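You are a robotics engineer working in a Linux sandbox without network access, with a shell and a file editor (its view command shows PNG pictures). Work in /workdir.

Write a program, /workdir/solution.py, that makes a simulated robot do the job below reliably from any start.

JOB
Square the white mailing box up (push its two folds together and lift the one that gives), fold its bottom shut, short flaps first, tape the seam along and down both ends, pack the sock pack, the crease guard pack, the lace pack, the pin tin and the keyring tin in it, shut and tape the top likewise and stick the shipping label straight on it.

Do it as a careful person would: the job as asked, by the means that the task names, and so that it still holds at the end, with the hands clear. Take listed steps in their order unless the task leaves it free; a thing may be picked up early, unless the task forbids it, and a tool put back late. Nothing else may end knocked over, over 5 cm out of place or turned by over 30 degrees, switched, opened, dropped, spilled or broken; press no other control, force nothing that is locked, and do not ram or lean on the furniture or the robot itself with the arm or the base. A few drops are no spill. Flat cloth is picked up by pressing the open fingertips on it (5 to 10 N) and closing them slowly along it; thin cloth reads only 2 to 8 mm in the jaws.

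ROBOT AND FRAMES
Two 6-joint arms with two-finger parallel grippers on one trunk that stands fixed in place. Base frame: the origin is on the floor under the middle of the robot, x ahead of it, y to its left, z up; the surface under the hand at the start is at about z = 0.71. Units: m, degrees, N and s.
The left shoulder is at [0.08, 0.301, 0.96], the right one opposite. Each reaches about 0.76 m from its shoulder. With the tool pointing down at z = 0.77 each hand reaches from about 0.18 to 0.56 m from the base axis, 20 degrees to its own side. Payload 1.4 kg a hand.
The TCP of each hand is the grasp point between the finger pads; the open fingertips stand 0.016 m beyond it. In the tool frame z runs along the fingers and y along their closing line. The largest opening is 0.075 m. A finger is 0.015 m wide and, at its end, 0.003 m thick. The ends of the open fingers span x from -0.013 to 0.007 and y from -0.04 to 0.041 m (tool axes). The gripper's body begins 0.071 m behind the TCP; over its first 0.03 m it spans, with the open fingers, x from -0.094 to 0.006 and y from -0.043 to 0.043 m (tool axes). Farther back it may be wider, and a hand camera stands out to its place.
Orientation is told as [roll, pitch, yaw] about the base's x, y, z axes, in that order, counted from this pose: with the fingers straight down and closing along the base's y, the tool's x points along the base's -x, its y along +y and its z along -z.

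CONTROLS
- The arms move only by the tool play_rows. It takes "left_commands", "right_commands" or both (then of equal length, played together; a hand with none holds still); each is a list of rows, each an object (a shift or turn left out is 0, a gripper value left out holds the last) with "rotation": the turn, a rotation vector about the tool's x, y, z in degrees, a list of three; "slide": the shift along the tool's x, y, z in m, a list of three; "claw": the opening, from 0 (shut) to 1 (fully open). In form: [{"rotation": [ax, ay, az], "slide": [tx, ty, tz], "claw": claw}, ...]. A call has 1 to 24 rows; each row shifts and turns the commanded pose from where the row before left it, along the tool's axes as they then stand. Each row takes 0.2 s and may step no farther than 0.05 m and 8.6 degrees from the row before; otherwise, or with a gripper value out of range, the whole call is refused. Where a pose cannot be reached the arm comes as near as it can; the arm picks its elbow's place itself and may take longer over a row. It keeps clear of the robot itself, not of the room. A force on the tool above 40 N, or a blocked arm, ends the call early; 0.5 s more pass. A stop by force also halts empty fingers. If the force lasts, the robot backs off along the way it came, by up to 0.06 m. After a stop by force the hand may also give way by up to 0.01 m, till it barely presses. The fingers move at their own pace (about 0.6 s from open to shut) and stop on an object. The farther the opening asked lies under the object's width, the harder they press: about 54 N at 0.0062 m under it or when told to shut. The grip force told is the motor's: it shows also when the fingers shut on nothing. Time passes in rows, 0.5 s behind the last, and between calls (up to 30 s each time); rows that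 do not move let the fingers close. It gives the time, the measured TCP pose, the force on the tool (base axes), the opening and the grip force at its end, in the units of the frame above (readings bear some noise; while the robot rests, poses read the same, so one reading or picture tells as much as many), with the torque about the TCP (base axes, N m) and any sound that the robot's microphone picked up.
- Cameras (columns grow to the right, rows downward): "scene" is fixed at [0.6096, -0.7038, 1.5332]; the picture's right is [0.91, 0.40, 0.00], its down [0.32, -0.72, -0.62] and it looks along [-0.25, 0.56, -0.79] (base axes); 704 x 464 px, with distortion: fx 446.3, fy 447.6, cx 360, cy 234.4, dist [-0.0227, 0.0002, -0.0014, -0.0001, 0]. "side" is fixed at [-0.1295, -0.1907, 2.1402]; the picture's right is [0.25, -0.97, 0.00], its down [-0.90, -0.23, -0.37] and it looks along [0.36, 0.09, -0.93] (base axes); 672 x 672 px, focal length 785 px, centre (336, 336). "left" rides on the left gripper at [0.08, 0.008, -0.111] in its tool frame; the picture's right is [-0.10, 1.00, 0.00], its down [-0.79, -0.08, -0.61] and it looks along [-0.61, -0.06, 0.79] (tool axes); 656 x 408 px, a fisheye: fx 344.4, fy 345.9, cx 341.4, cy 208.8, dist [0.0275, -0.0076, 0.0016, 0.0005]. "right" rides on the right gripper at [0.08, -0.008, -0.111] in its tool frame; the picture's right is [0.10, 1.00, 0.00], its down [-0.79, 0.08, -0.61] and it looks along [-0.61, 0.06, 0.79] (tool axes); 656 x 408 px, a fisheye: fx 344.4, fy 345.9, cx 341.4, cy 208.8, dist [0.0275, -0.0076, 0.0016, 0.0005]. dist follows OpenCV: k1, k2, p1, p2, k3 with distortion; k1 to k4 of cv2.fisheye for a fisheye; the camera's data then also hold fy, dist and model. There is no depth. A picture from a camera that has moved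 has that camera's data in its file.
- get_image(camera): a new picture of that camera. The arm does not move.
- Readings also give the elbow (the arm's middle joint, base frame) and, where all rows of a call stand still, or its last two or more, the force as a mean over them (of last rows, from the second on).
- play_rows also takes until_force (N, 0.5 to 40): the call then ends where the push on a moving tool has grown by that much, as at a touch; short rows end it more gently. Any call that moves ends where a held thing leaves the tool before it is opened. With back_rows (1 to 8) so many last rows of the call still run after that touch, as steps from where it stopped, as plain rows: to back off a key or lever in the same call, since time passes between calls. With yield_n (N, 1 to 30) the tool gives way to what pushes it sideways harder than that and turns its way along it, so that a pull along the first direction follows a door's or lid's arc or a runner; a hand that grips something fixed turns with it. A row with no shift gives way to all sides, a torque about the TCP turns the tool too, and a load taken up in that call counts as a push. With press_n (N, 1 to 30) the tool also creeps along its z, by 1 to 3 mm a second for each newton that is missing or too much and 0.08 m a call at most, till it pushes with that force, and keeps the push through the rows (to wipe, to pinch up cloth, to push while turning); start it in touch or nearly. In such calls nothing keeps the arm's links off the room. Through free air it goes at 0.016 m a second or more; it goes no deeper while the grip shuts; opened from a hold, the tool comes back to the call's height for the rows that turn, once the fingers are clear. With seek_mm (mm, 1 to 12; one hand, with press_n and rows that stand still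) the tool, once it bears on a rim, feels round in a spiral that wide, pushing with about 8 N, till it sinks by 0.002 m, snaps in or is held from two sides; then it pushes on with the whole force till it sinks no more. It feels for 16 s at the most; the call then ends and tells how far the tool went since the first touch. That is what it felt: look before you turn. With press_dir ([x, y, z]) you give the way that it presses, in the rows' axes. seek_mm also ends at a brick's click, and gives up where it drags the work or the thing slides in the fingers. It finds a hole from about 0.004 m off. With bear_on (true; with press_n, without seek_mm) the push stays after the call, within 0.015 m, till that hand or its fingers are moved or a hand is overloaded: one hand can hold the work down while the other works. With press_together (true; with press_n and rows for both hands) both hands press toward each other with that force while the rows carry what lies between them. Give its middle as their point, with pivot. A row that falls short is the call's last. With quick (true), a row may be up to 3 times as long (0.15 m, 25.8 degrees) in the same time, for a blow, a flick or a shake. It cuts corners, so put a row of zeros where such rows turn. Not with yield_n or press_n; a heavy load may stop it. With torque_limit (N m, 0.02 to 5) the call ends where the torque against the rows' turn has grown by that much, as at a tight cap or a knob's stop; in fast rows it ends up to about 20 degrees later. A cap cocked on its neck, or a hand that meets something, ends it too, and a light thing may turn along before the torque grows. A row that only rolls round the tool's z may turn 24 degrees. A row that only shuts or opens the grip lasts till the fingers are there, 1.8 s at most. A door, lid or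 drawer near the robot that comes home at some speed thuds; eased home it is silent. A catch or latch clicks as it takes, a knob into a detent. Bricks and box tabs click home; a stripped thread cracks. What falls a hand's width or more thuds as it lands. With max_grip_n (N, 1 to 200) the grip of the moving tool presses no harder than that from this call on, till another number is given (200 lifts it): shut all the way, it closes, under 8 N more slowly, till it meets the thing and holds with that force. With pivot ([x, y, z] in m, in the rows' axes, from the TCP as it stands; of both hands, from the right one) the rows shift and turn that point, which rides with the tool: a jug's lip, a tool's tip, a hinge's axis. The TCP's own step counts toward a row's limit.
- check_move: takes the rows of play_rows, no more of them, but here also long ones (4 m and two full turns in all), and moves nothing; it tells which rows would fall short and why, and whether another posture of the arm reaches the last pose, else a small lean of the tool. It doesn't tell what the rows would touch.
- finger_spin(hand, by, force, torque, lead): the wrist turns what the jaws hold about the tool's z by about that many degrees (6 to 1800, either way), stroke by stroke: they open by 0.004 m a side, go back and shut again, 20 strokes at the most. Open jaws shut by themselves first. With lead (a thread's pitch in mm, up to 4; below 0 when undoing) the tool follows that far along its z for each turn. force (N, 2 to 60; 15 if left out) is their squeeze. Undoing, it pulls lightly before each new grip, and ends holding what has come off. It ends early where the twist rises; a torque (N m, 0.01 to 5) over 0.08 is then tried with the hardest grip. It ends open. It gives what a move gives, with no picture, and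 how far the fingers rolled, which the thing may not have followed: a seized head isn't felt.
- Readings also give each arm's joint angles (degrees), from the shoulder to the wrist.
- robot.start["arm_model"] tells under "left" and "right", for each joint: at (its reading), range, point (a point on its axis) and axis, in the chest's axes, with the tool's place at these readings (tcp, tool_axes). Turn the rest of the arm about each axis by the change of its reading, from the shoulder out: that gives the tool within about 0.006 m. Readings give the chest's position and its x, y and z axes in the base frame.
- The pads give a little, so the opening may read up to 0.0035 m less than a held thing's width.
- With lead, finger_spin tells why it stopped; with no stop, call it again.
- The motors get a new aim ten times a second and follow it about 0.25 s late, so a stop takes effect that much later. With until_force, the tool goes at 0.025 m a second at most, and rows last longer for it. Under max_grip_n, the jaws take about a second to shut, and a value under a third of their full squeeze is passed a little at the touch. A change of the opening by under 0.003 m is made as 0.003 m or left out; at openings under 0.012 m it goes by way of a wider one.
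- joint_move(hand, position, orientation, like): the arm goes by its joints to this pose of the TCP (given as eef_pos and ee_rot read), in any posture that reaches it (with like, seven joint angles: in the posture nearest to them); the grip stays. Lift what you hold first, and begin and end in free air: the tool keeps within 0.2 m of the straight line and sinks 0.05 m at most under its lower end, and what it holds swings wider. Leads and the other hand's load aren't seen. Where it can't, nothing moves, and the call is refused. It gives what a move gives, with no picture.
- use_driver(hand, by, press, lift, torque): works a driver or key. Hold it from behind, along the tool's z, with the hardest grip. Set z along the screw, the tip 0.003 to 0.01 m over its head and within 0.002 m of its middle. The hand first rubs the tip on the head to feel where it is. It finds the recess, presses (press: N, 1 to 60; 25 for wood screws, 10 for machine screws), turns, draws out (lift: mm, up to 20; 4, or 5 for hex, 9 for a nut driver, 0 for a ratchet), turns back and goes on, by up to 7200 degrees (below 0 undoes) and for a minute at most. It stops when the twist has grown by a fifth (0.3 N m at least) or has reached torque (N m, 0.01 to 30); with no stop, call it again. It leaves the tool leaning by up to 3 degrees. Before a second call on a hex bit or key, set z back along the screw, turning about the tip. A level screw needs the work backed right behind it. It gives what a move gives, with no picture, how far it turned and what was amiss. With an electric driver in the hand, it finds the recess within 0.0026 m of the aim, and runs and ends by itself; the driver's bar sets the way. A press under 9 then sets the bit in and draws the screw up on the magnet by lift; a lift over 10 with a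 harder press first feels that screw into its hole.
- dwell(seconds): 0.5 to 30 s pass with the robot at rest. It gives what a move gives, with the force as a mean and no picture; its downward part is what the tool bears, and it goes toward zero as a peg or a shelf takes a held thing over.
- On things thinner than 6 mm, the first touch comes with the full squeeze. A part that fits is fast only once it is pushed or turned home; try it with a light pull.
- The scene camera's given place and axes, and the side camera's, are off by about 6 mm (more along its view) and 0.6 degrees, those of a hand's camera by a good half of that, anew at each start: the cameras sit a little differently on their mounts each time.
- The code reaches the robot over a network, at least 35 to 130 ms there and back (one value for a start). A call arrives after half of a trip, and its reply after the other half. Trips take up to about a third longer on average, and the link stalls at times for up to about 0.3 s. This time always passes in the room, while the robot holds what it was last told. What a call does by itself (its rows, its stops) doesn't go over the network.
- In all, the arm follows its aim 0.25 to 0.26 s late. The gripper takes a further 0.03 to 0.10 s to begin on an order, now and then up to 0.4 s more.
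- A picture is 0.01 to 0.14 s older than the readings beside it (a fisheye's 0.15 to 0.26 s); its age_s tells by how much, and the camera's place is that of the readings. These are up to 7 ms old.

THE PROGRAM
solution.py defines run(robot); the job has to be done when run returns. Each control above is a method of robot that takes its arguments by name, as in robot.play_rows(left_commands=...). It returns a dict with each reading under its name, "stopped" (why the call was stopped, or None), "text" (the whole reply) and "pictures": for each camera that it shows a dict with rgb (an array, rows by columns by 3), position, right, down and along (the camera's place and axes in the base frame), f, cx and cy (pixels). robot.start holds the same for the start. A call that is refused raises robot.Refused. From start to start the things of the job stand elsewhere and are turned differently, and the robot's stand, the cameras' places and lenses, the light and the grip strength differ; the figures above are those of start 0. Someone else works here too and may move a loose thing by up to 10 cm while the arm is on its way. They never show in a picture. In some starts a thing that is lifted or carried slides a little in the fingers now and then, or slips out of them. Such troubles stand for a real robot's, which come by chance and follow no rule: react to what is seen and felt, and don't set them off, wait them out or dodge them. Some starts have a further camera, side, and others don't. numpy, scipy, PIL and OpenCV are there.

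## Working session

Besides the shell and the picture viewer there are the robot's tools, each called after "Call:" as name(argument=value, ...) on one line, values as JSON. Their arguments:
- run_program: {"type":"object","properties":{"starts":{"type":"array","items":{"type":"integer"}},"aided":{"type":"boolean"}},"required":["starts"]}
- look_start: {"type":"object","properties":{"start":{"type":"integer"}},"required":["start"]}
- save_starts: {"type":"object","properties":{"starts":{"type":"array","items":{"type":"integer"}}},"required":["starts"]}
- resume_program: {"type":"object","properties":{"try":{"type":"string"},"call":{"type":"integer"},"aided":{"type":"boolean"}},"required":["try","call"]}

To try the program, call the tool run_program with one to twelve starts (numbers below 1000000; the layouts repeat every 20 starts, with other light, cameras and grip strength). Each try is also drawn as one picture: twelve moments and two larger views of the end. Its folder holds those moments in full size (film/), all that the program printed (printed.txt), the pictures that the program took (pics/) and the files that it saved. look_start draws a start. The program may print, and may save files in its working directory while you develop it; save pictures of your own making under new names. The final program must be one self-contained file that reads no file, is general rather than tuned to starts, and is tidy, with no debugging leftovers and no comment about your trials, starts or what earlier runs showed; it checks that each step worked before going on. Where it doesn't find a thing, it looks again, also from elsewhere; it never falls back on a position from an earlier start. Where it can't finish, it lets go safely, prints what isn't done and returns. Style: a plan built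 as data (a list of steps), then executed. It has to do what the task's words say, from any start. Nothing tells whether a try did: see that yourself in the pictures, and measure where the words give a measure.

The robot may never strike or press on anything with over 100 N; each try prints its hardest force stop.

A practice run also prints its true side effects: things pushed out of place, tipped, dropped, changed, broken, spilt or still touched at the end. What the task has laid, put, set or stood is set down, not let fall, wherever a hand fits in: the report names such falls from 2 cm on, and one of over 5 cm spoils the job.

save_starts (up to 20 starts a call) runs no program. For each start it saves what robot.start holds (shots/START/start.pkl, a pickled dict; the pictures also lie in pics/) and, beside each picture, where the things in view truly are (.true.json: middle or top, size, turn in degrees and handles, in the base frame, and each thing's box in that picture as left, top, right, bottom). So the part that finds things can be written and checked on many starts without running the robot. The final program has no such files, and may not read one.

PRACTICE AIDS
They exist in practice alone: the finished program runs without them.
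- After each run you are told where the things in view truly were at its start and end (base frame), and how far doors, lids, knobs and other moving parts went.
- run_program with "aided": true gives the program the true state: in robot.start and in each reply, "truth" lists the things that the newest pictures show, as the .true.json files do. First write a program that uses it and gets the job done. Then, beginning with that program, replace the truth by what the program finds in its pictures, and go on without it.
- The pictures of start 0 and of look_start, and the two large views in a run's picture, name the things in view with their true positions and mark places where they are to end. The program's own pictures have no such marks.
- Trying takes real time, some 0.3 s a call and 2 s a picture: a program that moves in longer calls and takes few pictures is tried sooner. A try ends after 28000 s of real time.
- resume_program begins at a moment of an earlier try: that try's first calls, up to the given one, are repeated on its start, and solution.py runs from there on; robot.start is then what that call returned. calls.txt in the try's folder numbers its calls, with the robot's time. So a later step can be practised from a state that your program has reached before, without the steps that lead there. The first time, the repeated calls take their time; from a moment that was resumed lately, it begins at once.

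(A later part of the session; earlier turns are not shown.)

Call:
run_program(starts=[20,40,60], aided=true)

```text
start 20: the program ran to its end; ended at 106 s after 66 calls; force stops 1, the hardest at 41 N; side effects: prize carton right is still touched; prize carton back is still touched; prize carton left is still touched; picture: runs/038_start20/film.png
truly, at the start (base frame, m): white mailing box middle [0.335, 0.035, 0.712], turned -90.0 degrees; sock pack middle [0.445, 0.37, 0.735], turned -90.0 degrees; white mailing box inside top [0.29, 0.035, 0.798], turned -90.0 degrees; crease guard pack middle [0.35, 0.375, 0.733], turned -90.0 degrees; lace pack middle [0.26, 0.38, 0.729], turned -90.0 degrees; pin tin middle [0.405, 0.25, 0.729], turned -90.0 degrees; keyring tin middle [0.29, 0.255, 0.727], turned -90.0 degrees; shipping label middle [0.37, -0.512, 0.791], turned -90.0 degrees; white mailing box left bottom flap middle [0.245, 0.07, 0.719], turned to 0.0 degrees (shut 90.0, open 0.0); white mailing box front bottom flap middle [0.241, 0.035, 0.712], turned to 0.0 degrees (shut 90.0, open 0.0); white mailing box left wall middle [0.335, 0.07, 0.719], turned to 2.0 degrees (shut 90.0, open 0.0); white mailing box back bottom flap middle [0.241, -0.135, 0.722], turned to 0.0 degrees (shut 90.0, open 0.0); white mailing box back wall middle [0.335, -0.135, 0.722], turned to 178.0 degrees (shut 90.0, open 0.0); white mailing box left top flap middle [0.425, 0.07, 0.719], turned to 0.0 degrees (shut 90.0, open 0.0); white mailing box front top flap middle [0.429, 0.035, 0.712], turned to 0.0 degrees (shut 90.0, open 0.0); white mailing box right bottom flap middle [0.245, -0.17, 0.715], turned to -0.0 degrees (shut 90.0, open 0.0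)
truly, at the end (base frame, m): white mailing box middle [0.337, 0.018, 0.727], turned -91.0 degrees; sock pack middle [0.445, 0.37, 0.735], turned -90.0 degrees; white mailing box inside top [0.292, 0.028, 0.812], turned -91.0 degrees; crease guard pack middle [0.35, 0.375, 0.733], turned -90.0 degrees; lace pack middle [0.26, 0.38, 0.729], turned -90.0 degrees; pin tin middle [0.405, 0.25, 0.729], turned -90.0 degrees; keyring tin middle [0.29, 0.255, 0.727], turned -90.0 degrees; shipping label middle [0.37, -0.512, 0.791], turned -90.0 degrees; white mailing box left wall middle [0.338, 0.079, 0.777], turned to 39.0 degrees (shut 90.0, open 0.0); white mailing box right wall middle [0.333, -0.162, 0.802], turned to 39.0 degrees (shut 90.0, open 0.0); white mailing box left bottom flap middle [0.248, 0.081, 0.776], turned to 0.0 degrees (shut 90.0, open 0.0); white mailing box left top flap middle [0.428, 0.077, 0.777], turned to 0.0 degrees (shut 90.0, open 0.0); white mailing box back wall middle [0.334, -0.101, 0.852], turned to 141.0 degrees (shut 90.0, open 0.0); white mailing box right top flap middle [0.423, -0.164, 0.802], turned to -0.0 degrees (shut 90.0, open 0.0); white mailing box right bottom flap middle [0.243, -0.16, 0.801], turned to -0.0 degrees (shut 90.0, open 0.0); white mailing box back top flap middle [0.428, -0.102, 0.852], turned to 0.0 degrees (shut 90.0, open 0.0)
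truly, parts that move: white mailing box left bottom flap turns from 90 (shut) to 0 (open) degrees: 0 at the start, 0 to 0 on the way, 0 at the end; white mailing box front bottom flap turns from 90 (shut) to 0 (open) degrees: 0 at the start, 0 to 0 on the way, 0 at the end; white mailing box left wall turns from 90 (shut) to 0 (open) degrees: 2 at the start, 2 to 40.6 on the way, 39 at the end; white mailing box back bottom flap turns from 90 (shut) to 0 (open) degrees: 0 at the start, 0 to 0 on the way, 0 at the end; white mailing box back wall turns from 90 (shut) to 0 (open) degrees: 178 at the start, 139.4 to 178 on the way, 141 at the end; white mailing box left top flap turns from 90 (shut) to 0 (open) degrees: 0 at the start, 0 to 0 on the way, 0 at the end; white mailing box front top flap turns from 90 (shut) to 0 (open) degrees: 0 at the start, 0 to 0 on the way, 0 at the end; white mailing box right bottom flap turns from 90 (shut) to 0 (open) degrees: -0 at the start, -0 to -0 on the way, -0 at the end
== MARK surveyed call 33 time 57.0
  touch -0.001414 -0.0001942
  press 11 -0.0002795 9.8 -6.3
  press 14 0.001166 12.3 -7.5
  press 17 0.004852 15.3 -11.6
  parted 17.97   box [ 0.332 -0.037  0.744] u [0. 1. 0.] w [ 1. -0.  0.] yaw 89.7 corner 159.0 fit mm 0.6/8 B:0,-0,0,0 T:0,-0,0,0
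  !! 59 101.4 play_rows {'stopped in row 4 (left hand)': 'the force on the tool passed its limit at 41 N (the readings are from after the stop); the commanded pose is now the measured one'} stopped in row 4 (left hand): the force on the tool passed its limit at 41 N (the readings are from after the stop); the commanded pose is now the measured one
FAILED a move was cut short (stopped in row 4 (left hand): the force on the tool passed its limit at 41 N (the readings are from after the stop); the commanded pose is now the measured one)
  x   box [ 0.336 -0.041  0.789] u [ 0.02  0.99 -0.11] w [ 1.   -0.02  0.  ] yaw 88.8 corner 141.0 fit mm 0.9/9 B:0,-0,0,0 T:0,-0,0,0

start 40: the program ran to its end; ended at 171 s after 94 calls; force stops 0; side effects: prize carton right bottom is still touched; picture: runs/038_start40/film.png
truly, at the start (base frame, m): white mailing box middle [0.335, 0.035, 0.712], turned -90.0 degrees; sock pack middle [0.445, 0.37, 0.735], turned -90.0 degrees; white mailing box inside top [0.29, 0.035, 0.798], turned -90.0 degrees; crease guard pack middle [0.35, 0.375, 0.733], turned -90.0 degrees; lace pack middle [0.26, 0.38, 0.729], turned -90.0 degrees; pin tin middle [0.405, 0.25, 0.729], turned -90.0 degrees; keyring tin middle [0.29, 0.255, 0.727], turned -90.0 degrees; shipping label middle [0.37, -0.512, 0.791], turned -90.0 degrees; white mailing box front bottom flap middle [0.241, 0.035, 0.712], turned to 0.0 degrees (shut 90.0, open 0.0); white mailing box left bottom flap middle [0.245, 0.07, 0.719], turned to 0.0 degrees (shut 90.0, open 0.0); white mailing box left wall middle [0.335, 0.07, 0.719], turned to 2.0 degrees (shut 90.0, open 0.0); white mailing box back bottom flap middle [0.241, -0.135, 0.722], turned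 to 0.0 degrees (shut 90.0, open 0.0); white mailing box back wall middle [0.335, -0.135, 0.722], turned to 178.0 degrees (shut 90.0, open 0.0); white mailing box right bottom flap middle [0.245, -0.17, 0.715], turned to -0.0 degrees (shut 90.0, open 0.0); white mailing box right wall middle [0.335, -0.17, 0.715], turned to 2.0 degrees (shut 90.0, open 0.0); white mailing box front top flap middle [0.429, 0.035, 0.712], turned to 0.0 degrees (shut 90.0, open 0.0)
truly, at the end (base frame, m): white mailing box middle [0.335, -0.045, 0.713], turned -109.0 degrees; sock pack middle [0.445, 0.37, 0.735], turned -90.0 degrees; white mailing box inside top [0.295, -0.031, 0.801], turned -109.0 degrees; crease guard pack middle [0.35, 0.375, 0.733], turned -90.0 degrees; lace pack middle [0.26, 0.38, 0.729], turned -90.0 degrees; pin tin middle [0.405, 0.25, 0.729], turned -90.0 degrees; keyring tin middle [0.29, 0.255, 0.727], turned -90.0 degrees; shipping label middle [0.37, -0.512, 0.791], turned -90.0 degrees; label feeder middle [0.396, -0.512, 0.753], turned -90.0 degrees; red tape gun middle [0.363, -0.365, 0.745], turned 0.0 degrees; tan work board middle [0.365, -0.44, 0.713], turned -90.0 degrees; prize board middle [0.35, 0.325, 0.713], turned -90.0 degrees; white mailing box right top flap middle [0.375, -0.213, 0.794], turned to -0.0 degrees (shut 90.0, open 0.0); white mailing box right wall middle [0.29, -0.183, 0.796], turned to 73.8 degrees (shut 90.0, open 0.0); white mailing box right bottom flap middle [0.205, -0.153, 0.798], turned to 0.8 degrees (shut 90.0, open 0.0); red t-shirt middle [0.474, 0.629, 0.75], its own corners (two of the hem, then the upper outer ends) [[0.555, 0.584, 0.716], [0.387, 0.559, 0.726], [0.41, 0.616, 0.715], [0.51, 0.629,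 0.715]], the middle of its top edge [0.387, 0.689, 0.72], 19% lying open
truly, parts that move: white mailing box front bottom flap turns from 90 (shut) to 0 (open) degrees: 0 at the start, 0 to 0 on the way, 0 at the end; white mailing box left bottom flap turns from 90 (shut) to 0 (open) degrees: 0 at the start, 0 to 0 on the way, 0 at the end; white mailing box left wall turns from 90 (shut) to 0 (open) degrees: 2 at the start, 2 to 135 on the way, 85.5 at the end; white mailing box back bottom flap turns from 90 (shut) to 0 (open) degrees: 0 at the start, 0 to 0.2 on the way, 0.2 at the end; white mailing box back wall turns from 90 (shut) to 0 (open) degrees: 178 at the start, 45 to 178 on the way, 94.5 at the end; white mailing box right bottom flap turns from 90 (shut) to 0 (open) degrees: -0 at the start, -0 to 0.8 on the way, 0.8 at the end; white mailing box right wall turns from 90 (shut) to 0 (open) degrees: 2 at the start, 2 to 135 on the way, 73.8 at the end; white mailing box front top flap turns from 90 (shut) to 0 (open) degrees: 0 at the start, 0 to 0.1 on the way, 0.1 at the end
== MARK surveyed call 33 time 56.9
  touch -0.001001 -0.000164
  press 11 -0.0005893 8.4 -7.1
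  press 14 0.004595 10.1 -9.1
  parted 17.48   box [ 0.337 -0.037  0.743] u [-0.  1.  0.] w [ 1.  0. -0.] yaw 90.2 corner 159.6 fit mm 0.6/8 B:0,-0,0,0 T:0,-0,0,0
  raised   box [ 0.344 -0.004  0.794] u [0.02 1.   0.  ] w [ 1.   -0.02 -0.  ] yaw 89.1 corner 70.8 fit mm 0.6/8 B:0,-0,0,0 T:0,-0,0,0
  bent [ 0.001 -0.138  0.106] [-3.  -4.4  4.8]
  free   box [ 0.342 -0.025  0.798] u [ 0.03  1.   -0.  ] w [ 1.   -0.03  0.  ] yaw 88.4 corner 86.2 fit mm 0.7/8 B:0,-0,0,0 T:0,-0,0,0
== MARK squared call 72 time 133.3
  clamp left [ 42.629  23.21   17.212  -6.936  -3.51   22.71  -19.25 ] 0.987
  clamp right [-64.828  21.04   18.101 -14.274   3.044   1.28   21.021] 1.027
  rolled   box [ 0.341 -0.032  0.846] u [0.1  0.96 0.26] w [ 0.99 -0.06 -0.15] yaw 84.3 corner 62.7 fit mm 0.7/9 B:0,-0,0,0 T:0,-0,0,0
  rolled   box [ 0.337 -0.032  0.871] u [0.15 0.96 0.24] w [ 0.92 -0.04 -0.39] yaw 81.4 corner 62.6 fit mm 0.6/9 B:0,-0,0,0 T:0,-0,0,0
  rolled   box [ 0.331 -0.045  0.799] u [0.32 0.95 0.  ] w [ 0.95 -0.32 -0.  ] yaw 71.5 corner 90.4 fit mm 0.9/9 B:0,-0,0,0 T:0,-0,0,0
  rolled   box [ 0.334 -0.043  0.8  ] u [0.31 0.95 0.  ] w [ 0.95 -0.31 -0.02] yaw 71.7 corner 88.9 fit mm 0.8/9 B:0,-0,0,0 T:0,-0,0,4
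  end   box [ 0.33  -0.068  0.796] u [ 0.33  0.95 -0.  ] w [ 0.95 -0.33 -0.02] yaw 71.0 corner 106.2 fit mm 0.7/4 B:0,1,0,0 T:0,-0,0,0
== MARK end call 94 time 171.1

start 60: the program ran to its end; ended at 96 s after 58 calls; force stops 0; side effects: prize carton is still touched; prize carton right is still touched; prize carton back is still touched; picture: runs/038_start60/film.png
truly, at the start (base frame, m): white mailing box middle [0.335, 0.035, 0.712], turned -90.0 degrees; sock pack middle [0.445, 0.37, 0.735], turned -90.0 degrees; white mailing box inside top [0.29, 0.035, 0.798], turned -90.0 degrees; crease guard pack middle [0.35, 0.375, 0.733], turned -90.0 degrees; lace pack middle [0.26, 0.38, 0.729], turned -90.0 degrees; pin tin middle [0.405, 0.25, 0.729], turned -90.0 degrees; keyring tin middle [0.29, 0.255, 0.727], turned -90.0 degrees; shipping label middle [0.37, -0.512, 0.791], turned -90.0 degrees; prize board middle [0.35, 0.325, 0.713], turned -90.0 degrees; white mailing box back bottom flap middle [0.241, -0.135, 0.722], turned to 0.0 degrees (shut 90.0, open 0.0); white mailing box back wall middle [0.335, -0.135, 0.722], turned to 178.0 degrees (shut 90.0, open 0.0); white mailing box front bottom flap middle [0.241, 0.035, 0.712], turned to 0.0 degrees (shut 90.0, open 0.0); white mailing box left bottom flap middle [0.245, 0.07, 0.719], turned to 0.0 degrees (shut 90.0, open 0.0); white mailing box right bottom flap middle [0.245, -0.17, 0.715], turned to -0.0 degrees (shut 90.0, open 0.0); white mailing box left wall middle [0.335, 0.07, 0.719], turned to 2.0 degrees (shut 90.0, open 0.0); white mailing box right wall middle [0.335, -0.17, 0.715], turned to 2.0 degrees (shut 90.0, open 0.0)
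truly, at the end (base frame, m): white mailing box middle [0.333, 0.042, 0.712], turned -90.0 degrees; sock pack middle [0.445, 0.37, 0.735], turned -90.0 degrees; white mailing box inside top [0.289, 0.042, 0.798], turned -90.0 degrees; crease guard pack middle [0.35, 0.375, 0.733], turned -90.0 degrees; lace pack middle [0.26, 0.38, 0.729], turned -90.0 degrees; pin tin middle [0.405, 0.25, 0.729], turned -90.0 degrees; keyring tin middle [0.29, 0.255, 0.727], turned -90.0 degrees; shipping label middle [0.37, -0.512, 0.791], turned -90.0 degrees; white mailing box left wall middle [0.333, 0.083, 0.746], turned to 21.1 degrees (shut 90.0, open 0.0); white mailing box right wall middle [0.333, -0.158, 0.742], turned to 21.1 degrees (shut 90.0, open 0.0); white mailing box left top flap middle [0.423, 0.083, 0.746], turned to 0.0 degrees (shut 90.0, open 0.0); white mailing box left bottom flap middle [0.243, 0.083, 0.746], turned to -0.0 degrees (shut 90.0, open 0.0); white mailing box back wall middle [0.333, -0.117, 0.777], turned to 158.9 degrees (shut 90.0, open 0.0); white mailing box right bottom flap middle [0.243, -0.158, 0.742], turned to -0.0 degrees (shut 90.0, open 0.0); red tape gun middle [0.363, -0.365, 0.745], turned 0.0 degrees; white mailing box right top flap middle [0.423, -0.158, 0.742], turned to -0.0 degrees (shut 90.0, open 0.0)
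truly, parts that move: white mailing box back bottom flap turns from 90 (shut) to 0 (open) degrees: 0 at the start, 0 to 0 on the way, 0 at the end; white mailing box back wall turns from 90 (shut) to 0 (open) degrees: 178 at the start, 158.9 to 178 on the way, 158.9 at the end; white mailing box front bottom flap turns from 90 (shut) to 0 (open) degrees: 0 at the start, 0 to 0 on the way, 0 at the end; white mailing box left bottom flap turns from 90 (shut) to 0 (open) degrees: 0 at the start, 0 to 0 on the way, -0 at the end; white mailing box right bottom flap turns from 90 (shut) to 0 (open) degrees: -0 at the start, -0 to -0 on the way, -0 at the end; white mailing box left wall turns from 90 (shut) to 0 (open) degrees: 2 at the start, 2 to 21.1 on the way, 21.1 at the end; white mailing box right wall turns from 90 (shut) to 0 (open) degrees: 2 at the start, 2 to 21.1 on the way, 21.1 at the end; white mailing box left top flap turns from 90 (shut) to 0 (open) degrees: 0 at the start, 0 to 0 on the way, 0 at the end
== MARK surveyed call 33 time 56.5
  touch -0.0007089 -0.0007987
  press 11 -0.0008901 8.9 -7.5
  press 14 0.003917 10.9 -8.8
  press 17 0.003656 14.9 -13.1
  press 20 0.003545 18.2 -16.2
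  press 23 0.002931 20.6 -18
FAILED the folds did not give
  x   box [ 0.333 -0.037  0.744] u [-0.  1.  0.] w [1. 0. 0.] yaw 90.0 corner 159.0 fit mm 0.8/8 B:-0,-0,0,0 T:0,-0,0,0
```

```bash
cd /workdir && ls && wc -l src/* dev/*.py
```

```text
dev
pics
runs
shots
solution.py
src
src_v1
start0
state
tools
view
   263 src/10_kinematics.py
   214 src/20_cameras.py
   184 src/30_body.py
   141 src/40_room.py
    76 src/50_moves.py
   116 src/55_square.py
    74 src/60_box.py
    12 dev/a1.py
    10 dev/a10.py
    13 dev/a2.py
    13 dev/a3.py
    13 dev/a4.py
    31 dev/a5.py
    14 dev/a6.py
    30 dev/a7.py
    40 dev/a8.py
    25 dev/a9.py
    10 dev/b1.py
    18 dev/b2.py
     8 dev/b3.py
    20 dev/b4.py
    30 dev/cam.py
    18 dev/e1.py
    22 dev/e2.py
     5 dev/env.py
   145 dev/hooks.py
    47 dev/kin.py
    32 dev/lib0.py
    36 dev/lib1.py
    25 dev/ortho.py
    63 dev/sfm.py
    21 dev/t1.py
     4 dev/t2.py
    18 dev/t3.py
    16 dev/x1.py
    31 dev/x10.py
    18 dev/x11.py
     7 dev/x12.py
    38 dev/x13.py
    26 dev/x2.py
    25 dev/x3.py
    17 dev/x4.py
    13 dev/x5.py
    27 dev/x6.py
     6 dev/x7.py
    29 dev/x8.py
    18 dev/x9.py
  2062 total
```

```bash
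cd /workdir && cat src/10_kinematics.py src/30_body.py
```

```text
from functools import partial

import cv2
import numpy as np
import scipy.sparse as sparse
from scipy.optimize import least_squares
from scipy.sparse.csgraph import connected_components
from scipy.spatial.transform import Rotation

cv2.setNumThreads(1)

# ---------------------------------------------------------------- geometry (m, degrees)

TABLE = 0.71
X, Y, Z = np.eye(3)
HANDS = ('left', 'right')
SIDE = {'left': 1.0, 'right': -1.0}
OTHER = {'left': 'right', 'right': 'left'}


class Failed(Exception):
    """A step did not reach its aim."""


def vec(*values):
    return np.array(values, float)


def unit(v):
    return v / np.linalg.norm(v, axis=-1, keepdims=True)


def sin(angle):
    return np.sin(np.radians(angle))


def cos(angle):
    return np.cos(np.radians(angle))


def angle_of(x, y):
    return np.degrees(np.arctan2(y, x))


def heading(v):
    return angle_of(v[..., 0], v[..., 1])


def wrap(angle, period=360.0):
    return (angle + period / 2) % period - period / 2


def triple(*parts):
    """Vectors from their components, any of which may be an array."""
    return np.stack(np.broadcast_arrays(*parts), axis=-1).astype(float)


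def times(amount, direction):
    return np.asarray(amount, float)[..., None] * direction


def dot(a, b):
    return np.sum(a * b, axis=-1)


def cross(a, b):
    return a[..., [1, 2, 0]] * b[..., [2, 0, 1]] - a[..., [2, 0, 1]] * b[..., [1, 2, 0]]


def rotated(R, v):
    return (R @ np.asarray(v, float)[..., None])[..., 0]


def about_axis(k, angle):
    i, j = (k + 1) % 3, (k + 2) % 3
    R = np.zeros(np.shape(angle) + (3, 3))
    R[..., k, k] = 1
    R[..., i, i] = R[..., j, j] = cos(angle)
    R[..., j, i] = sin(angle)
    R[..., i, j] = -R[..., j, i]
    return R


rx, ry, rz = (partial(about_axis, k) for k in range(3))


def turn(rotation_vector):
    return cv2.Rodrigues(np.radians(np.asarray(rotation_vector, float)))[0]


def turn_vector(R):
    return Rotation.from_matrix(R).as_rotvec(degrees=True)


class Pose:
    """A place p and axes R, or arrays of them; `a @ b` chains poses and `a(points)` carries points."""

    def __init__(self, p=(0, 0, 0), R=np.eye(3)):
        self.p, self.R = np.array(p, float), R

    def __matmul__(self, other):
        return Pose(self(other.p), self.R @ other.R)

    def __call__(self, points):
        return rotated(self.R, points) + self.p

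    def __getitem__(self, index):
        shape = np.broadcast_shapes(self.p.shape[:-1], self.R.shape[:-2])
        return Pose(np.broadcast_to(self.p, shape + (3,))[index], np.broadcast_to(self.R, shape + (3, 3))[index])

    def axis(self, k):
        return self.R[..., k]

    def inverse(self):
        back = np.swapaxes(self.R, -1, -2)
        return Pose(-rotated(back, self.p), back)

    def shifted(self, by):
        return Pose(self.p + by, self.R)

    def turned(self, R, about):
        return Pose(about + rotated(R, self.p - about), R @ self.R)

    def toward(self, other, share):
        return Pose(self.p + share * (other.p - self.p), self.R @ turn(share * turn_vector(self.R.T @ other.R)))

    def gap(self, other):
        angle = np.degrees(np.arccos(np.clip((np.sum(self.R * other.R) - 1) / 2, -1, 1)))
        return np.linalg.norm(self.p - other.p), angle


def tool_axes(roll=0.0, pitch=0.0, yaw=0.0):
    return rz(yaw) @ ry(pitch) @ rx(roll) @ np.diag([-1.0, 1.0, -1.0])


def axes_from(z, x):
    """Axes with the given z, and with x on the side of the given x."""
    z = unit(np.asarray(z, float))
    y = unit(cross(z, np.asarray(x, float)))
    return triple(cross(y, z), y, z)


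# ---------------------------------------------------------------- the arms

JOINT_LOW = vec(-148, -88, 16, -87, 3, -117)
JOINT_HIGH = vec(173, 118, 174, 87, 177, 117)
JOINT_PACE = vec(5, 4, 4, 7, 7, 7)
JOINT_LAG = vec(0, 0, 0, 1.2, 1.2, 1.2)
STIFFNESS = np.radians(vec(80, 80, 80, 10, 10, 10))
DEAD_BAND = vec(0.25, 0.95, 0.85, 0.7, 0.8, 0.55)
FLEX = vec(0.03, 0.05, 0.03, 0.47, 0.7, 0.5)
BACKLASH = vec(0.16, 0.05, 0.02, 0.02, 0.08, 0.05)
FLANGE_TO_TCP = vec(0.1663, 0, -0.044)
FLANGE_TO_TOOL = np.array([[0, 0, 1.0], [0, 1, 0], [-1, 0, 0]])


def shoulder(hand):
    return vec(0.06, 0.3 * SIDE[hand], 0.96)


def chain(hand, q):
    """The tool's pose, and a point on each joint's axis and that axis."""
    s = SIDE[hand]
    q = np.moveaxis(q, -1, 0)
    base = rz(-s * q[0])
    upper = base @ ry(q[1])
    fore = base @ ry(q[1] + q[2] - 90)
    wrist = base @ ry(q[1] + q[2] + q[3] - 90)
    neck = wrist @ rz(s * (q[4] - 90))
    flange = neck @ rx(-s * q[5])
    links = shoulder(hand), 0.02 * base[..., 0], 0.264 * upper[..., 2], fore @ vec(0.245, 0, 0.06), 0.074 * wrist[..., 0], 0 * Z
    points = np.cumsum(np.swapaxes(triple(*links), -1, -2), axis=-2)
    axes = triple(-s * Z, base[..., 1], base[..., 1], base[..., 1], s * wrist[..., 2], -s * neck[..., 0])
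    return Pose(points[..., 5, :] + flange @ FLANGE_TO_TCP, flange @ FLANGE_TO_TOOL), points, np.swapaxes(axes, -1, -2)


def forward(hand, q):
    return chain(hand, q)[0]


def inverse(hand, pose):
    """Joint angles for a tool pose; out of reach they lie beyond the joints' limits."""
    s = SIDE[hand]
    flange = pose.R @ FLANGE_TO_TOOL.T
    centre = pose.p - flange @ FLANGE_TO_TCP - shoulder(hand)
    yaw = heading(centre)
    M = rz(-yaw) @ flange
    swing = np.degrees(np.arcsin(np.clip(M[..., 1, 0], -1, 1)))
    pitch = wrap(angle_of(M[..., 0, 0], -M[..., 2, 0]) - 60) + 60
    out = np.hypot(centre[..., 0], centre[..., 1]) - 0.02 - 0.074 * cos(pitch)
    up = centre[..., 2] + 0.074 * sin(pitch)
    upper, fore = 0.264, np.hypot(0.245, 0.06)
    c = (out ** 2 + up ** 2 - upper ** 2 - fore ** 2) / (2 * upper * fore)
    bend = np.degrees(np.arccos(np.clip(c, -1, 1)) - np.arccosh(np.maximum(c, 1)))
    lean = angle_of(up, out) - angle_of(upper + fore * cos(bend), fore * sin(bend))
    elbow = bend + angle_of(0.245, 0.06)
    return triple(-s * yaw, lean, elbow, pitch - lean - elbow + 90, 90 + s * swing, -s * angle_of(M[..., 1, 1], -M[..., 1, 2]))


def joint_margin(q):
    return np.minimum(q - JOINT_LOW, JOINT_HIGH - q).min(axis=-1)


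def joint_torques(hand, q, forces):
    """Torques of forces (base axes) at points (tool axes) about the six joints."""
    tool, points, axes = chain(hand, q)
    return sum((np.sum(cross(tool(at) - points, force) * axes, axis=1) for at, force in forces), np.zeros(6))


def own_weight_torques(hand, q):
    tool, points, axes = chain(hand, q)
    centres = np.vstack([(points[1:4] + points[2:5]) / 2, points[4] + 0.04 * tool.R[:, 2], tool((-0.029, 0, -0.09))])
    weights = np.triu(np.ones((6, 6)))[:, 1:] * vec(11.8, 9.8, 3.9, 3.4, 5.9)
    levers = weights @ centres - weights.sum(axis=1)[:, None] * points
    return np.sum(cross(levers, -Z) * axes, axis=1)


class Arm:
    """What is known of one arm: its calibration, its readings, its last command and its load."""

    def __init__(self, hand, reply):
        self.hand = hand
        self.offsets = np.zeros(6)
        self.base = Pose()
        self.mount = None
        self.carried = []
        self.pushing = []
        self.trim = np.zeros(6)
        self.slide = np.zeros(6)
        self.read(reply)
        self.aim = self.reading
        self.goal = self.q

    def read(self, reply):
        self.reading = Pose(reply[self.hand + '_eef_pos'], tool_axes(*reply[self.hand + '_ee_rot']))
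        self.q = np.delete(np.array(reply[self.hand + '_joint angles'], float), 2)
        self.width = reply[self.hand + '_width']
        self.force = np.array(reply[self.hand + '_ft_force'])
        self.torque = np.array(reply[self.hand + '_ft_torque'])

    def load(self, q):
        """Joint torques from what the hand carries and from what it pushes on."""
        return joint_torques(self.hand, q, self.carried + [(at, -force) for at, force in self.pushing])

    def sag(self, q):
        return FLEX * (own_weight_torques(self.hand, q) + self.load(q))

    def link_angles(self):
        return self.q + self.sag(self.q) - BACKLASH * self.slide

    def pose_at(self, q):
        return self.base @ forward(self.hand, q + self.offsets + self.sag(q))

    @property
    def pose(self):
        return self.base @ forward(self.hand, self.link_angles() + self.offsets)

    def roughly(self, poses):
        return inverse(self.hand, self.base.inverse() @ poses) - self.offsets

    def solve(self, pose):
        q = self.roughly(pose)
        return q - self.sag(q)


# ---------------------------------------------------------------- moving and looking

def straight(start, end, step=0.03, swing=6.0):
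    """Poses along a straight line, without the first."""
    distance, angle = start.gap(end)
    count = max(1, int(np.ceil(max(distance / step, angle / swing))))
    return [start.toward(end, i / count) for i in range(1, count + 1)]


def stretched(path, count):
    """A path of joint angles spread over `count` rows, without its first point."""
    path = np.array(path)
    at = np.linspace(0, len(path) - 1, count + 1)[1:]
    return np.column_stack([np.interp(at, np.arange(len(path)), column) for column in path.T])


class Body:
    """Both arms and all cameras. Poses given to it are true poses; it allows for friction and load."""

    def __init__(self, robot):
        self.robot = robot
        self.arms = {hand: Arm(hand, robot.start) for hand in HANDS}
        self.fixed = {name: View(name, data).pose for name, data in robot.start['pictures'].items() if name not in HANDS}
        self.interrupted = None

    def call(self, control, **arguments):
        reply = getattr(self.robot, control)(**arguments)
        for arm in self.arms.values():
            arm.read(reply)
        return reply

    def pose(self, hand):
        return self.arms[hand].pose

    def goal(self, hand):
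        return self.arms[hand].pose_at(self.arms[hand].goal)

    def commands(self, hand, goals):
        """Motor poses that bring the joints to `goals`, a row each. The slow wrist joints are led."""
        arm, out = self.arms[hand], []
        pace = np.gradient(np.vstack([arm.goal, goals]), axis=0)[1:]
        pace[-1] = 0
        for q, lead in zip(goals, np.clip(pace * JOINT_LAG, -4, 4)):
            arm.slide = np.clip(arm.slide + (q - arm.goal) / 0.3, -1, 1)
            arm.goal = q
            motors = q + lead + DEAD_BAND * arm.slide - arm.load(q) / STIFFNESS + arm.trim
            out.append(forward(hand, np.clip(motors, JOINT_LOW, JOINT_HIGH)))
        return out

    def play(self, goals, claw=None, rest=0, **options):
        """Run joint goals, a row each, on one or both arms. False if the robot cut the move short."""
        count = max(len(path) for path in goals.values())
        goals = {hand: stretched([self.arms[hand].goal, *path], count) for hand, path in goals.items()}
        parts = np.array_split(np.arange(count), int(np.ceil((count + rest) / 22)))
        for part in parts:
            rows = self.rows({hand: path[part] for hand, path in goals.items()})
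            for hand in rows:
                rows[hand] += [{} for _ in range(rest if part is parts[-1] else 0)]
                if claw is not None:
                    rows[hand][0]['claw'] = float(np.clip(claw / 0.075, 0, 1))
            if not self.send(rows, **options):
                return False
        return True

    def rows(self, goals):
        aims = {hand: [self.arms[hand].aim] + self.commands(hand, path) for hand, path in goals.items()}
        rows = {hand: [] for hand in goals}
        for steps in zip(*(zip(a, a[1:]) for a in aims.values())):
            gaps = [start.gap(end) for start, end in steps]
            parts = max(1, *(int(np.ceil(max(distance / 0.048, angle / 8.4))) for distance, angle in gaps))
            for hand, (start, end) in zip(aims, steps):
                between = [start.toward(end, k / parts) for k in range(parts)] + [end]
                for before, after in zip(between, between[1:]):
                    change = before.inverse() @ after
                    rows[hand].append({'slide': change.p.tolist(), 'rotation': turn_vector(change.R).tolist()})
                self.arms[hand].aim = end
        return rows

    def send(self, rows, **options):
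        for first in range(0, max(map(len, rows.values())), 24):
            reply = self.call('play_rows', **{h + '_commands': r[first:first + 24] for h, r in rows.items()}, **options)
            short = [f'{key}: {value}' for key, value in reply.items() if 'out of reach' in key or 'short' in key]
            if reply['stopped'] or short:
                self.interrupted = reply['stopped'] or short[0]
                for hand in rows:
                    self.take_up(hand)
                return False
        return True

    def must(self, finished):
        if not finished:
            raise Failed(f'a move was cut short ({self.interrupted})')

    def take_up(self, hand):
        """Make the robot's commanded pose known again after it changed it by itself."""
        arm = self.arms[hand]
        reply = self.call('dwell', seconds=0.5)
        arm.aim, arm.goal, arm.trim, arm.slide = arm.reading, arm.q, np.zeros(6), np.zeros(6)
        try:
            self.call('joint_move', hand=hand, position=list(reply[hand + '_eef_pos']),
                      orientation=list(reply[hand + '_ee_rot']), like=list(reply[hand + '_joint angles']))
        except self.robot.Refused:
            pass

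    def joint_path(self, hand, poses):
        goals = [self.arms[hand].solve(pose) for pose in poses]
        if min(joint_margin(q) for q in goals) < -1.5:
            raise Failed(f'the {hand} hand cannot reach where it has to go')
        return goals

    def follow(self, paths, **options):
        """Run tool poses, a row each."""
        return self.play({hand: self.joint_path(hand, poses) for hand, poses in paths.items()}, **options)

    def move(self, targets, step=0.03, swing=6.0, **options):
        """Straight lines to the targets."""
        return self.follow({hand: straight(self.goal(hand), pose, step, swing) for hand, pose in targets.items()}, **options)

    def swing(self, targets, **options):
        """To the targets with every joint turning evenly."""
        paths = {}
        for hand, pose in targets.items():
            start, end = self.arms[hand].goal, self.joint_path(hand, [pose])[0]
            paths[hand] = stretched([start, end], max(1, int(np.ceil(np.max(np.abs(end - start) / JOINT_PACE)))))
        return self.play(paths, **options)

    def settle(self, hands, within=0.0015, tries=4):
        """Correct the commands until the joints stand at their goals. True if they do."""
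        self.play({hand: [self.arms[hand].goal] for hand in hands}, rest=1)
        for _ in range(tries):
            off = {}
            for hand in hands:
                arm = self.arms[hand]
                distance, angle = forward(hand, arm.goal).gap(arm.reading)
                if distance > within or angle > 400 * within:
                    miss = np.clip(arm.goal - arm.q, -6, 6)
                    fix = np.abs(miss) > 0.15
                    arm.trim = arm.trim + 0.85 * miss * fix
                    arm.slide = np.where(fix, np.sign(miss), arm.slide)
                    off[hand] = [arm.goal]
            if not off:
                return True
            self.play(off, rest=2)
        return False

    def grip(self, hands, width, force=200):
        self.play({hand: [self.arms[hand].goal] for hand in hands}, claw=width, rest=4, max_grip_n=force)

    def look(self, name):
        view = View(name, self.robot.get_image(camera=name)['pictures'][name])
        if name in self.fixed:
            view.pose = self.fixed[name]
        elif self.arms[name].mount is not None:
            view.pose = self.pose(name) @ self.arms[name].mount
        return view


def placed(hand, x, y, z, roll=0.0, pitch=0.0, yaw=0.0):
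    """A pose given for the left hand, mirrored for the right one."""
    s = SIDE[hand]
    return Pose((x, s * y, z), tool_axes(s * roll, pitch, s * yaw))


OUTER_VIEWS = [(0.30, 0.42, 0.98, 0, 0, 0), (0.38, 0.44, 0.91, 0, 10, -55), (0.30, 0.32, 0.92, -40, -15, -30),
               (0.39, 0.36, 0.90, 10, 8, 25), (0.33, 0.36, 1.08, 0, -45, -25)]
INNER_VIEWS = [(0.30, 0.10, 0.98, 0, 0, 0), (0.33, 0.05, 0.91, -5, 0, -85), (0.33, 0.24, 0.98, 35, -25, 10),
               (0.35, 0.10, 0.90, 5, 0, 35), (0.30, 0.12, 0.95, -35, -10, 10)]
REST = (0.27, 0.45, 0.99, 0, -5, -15)


def survey(body):
    """Photograph the table from many postures and calibrate the arms by it. Gives the pictures."""
    shots = []
    body.swing({hand: placed(hand, *REST) for hand in HANDS}, claw=0.075)
    for inner in HANDS:
        for near, far in zip(INNER_VIEWS, OUTER_VIEWS):
            body.swing({inner: placed(inner, *near), OTHER[inner]: placed(OTHER[inner], *far)}, rest=5)
            for hand, arm in body.arms.items():
                shots.append((body.look(hand), arm.link_angles(), arm.reading))
        body.swing({hand: placed(hand, *REST) for hand in HANDS})
    calibrate(body.arms, shots)
    return [view for view, _, _ in shots]
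```

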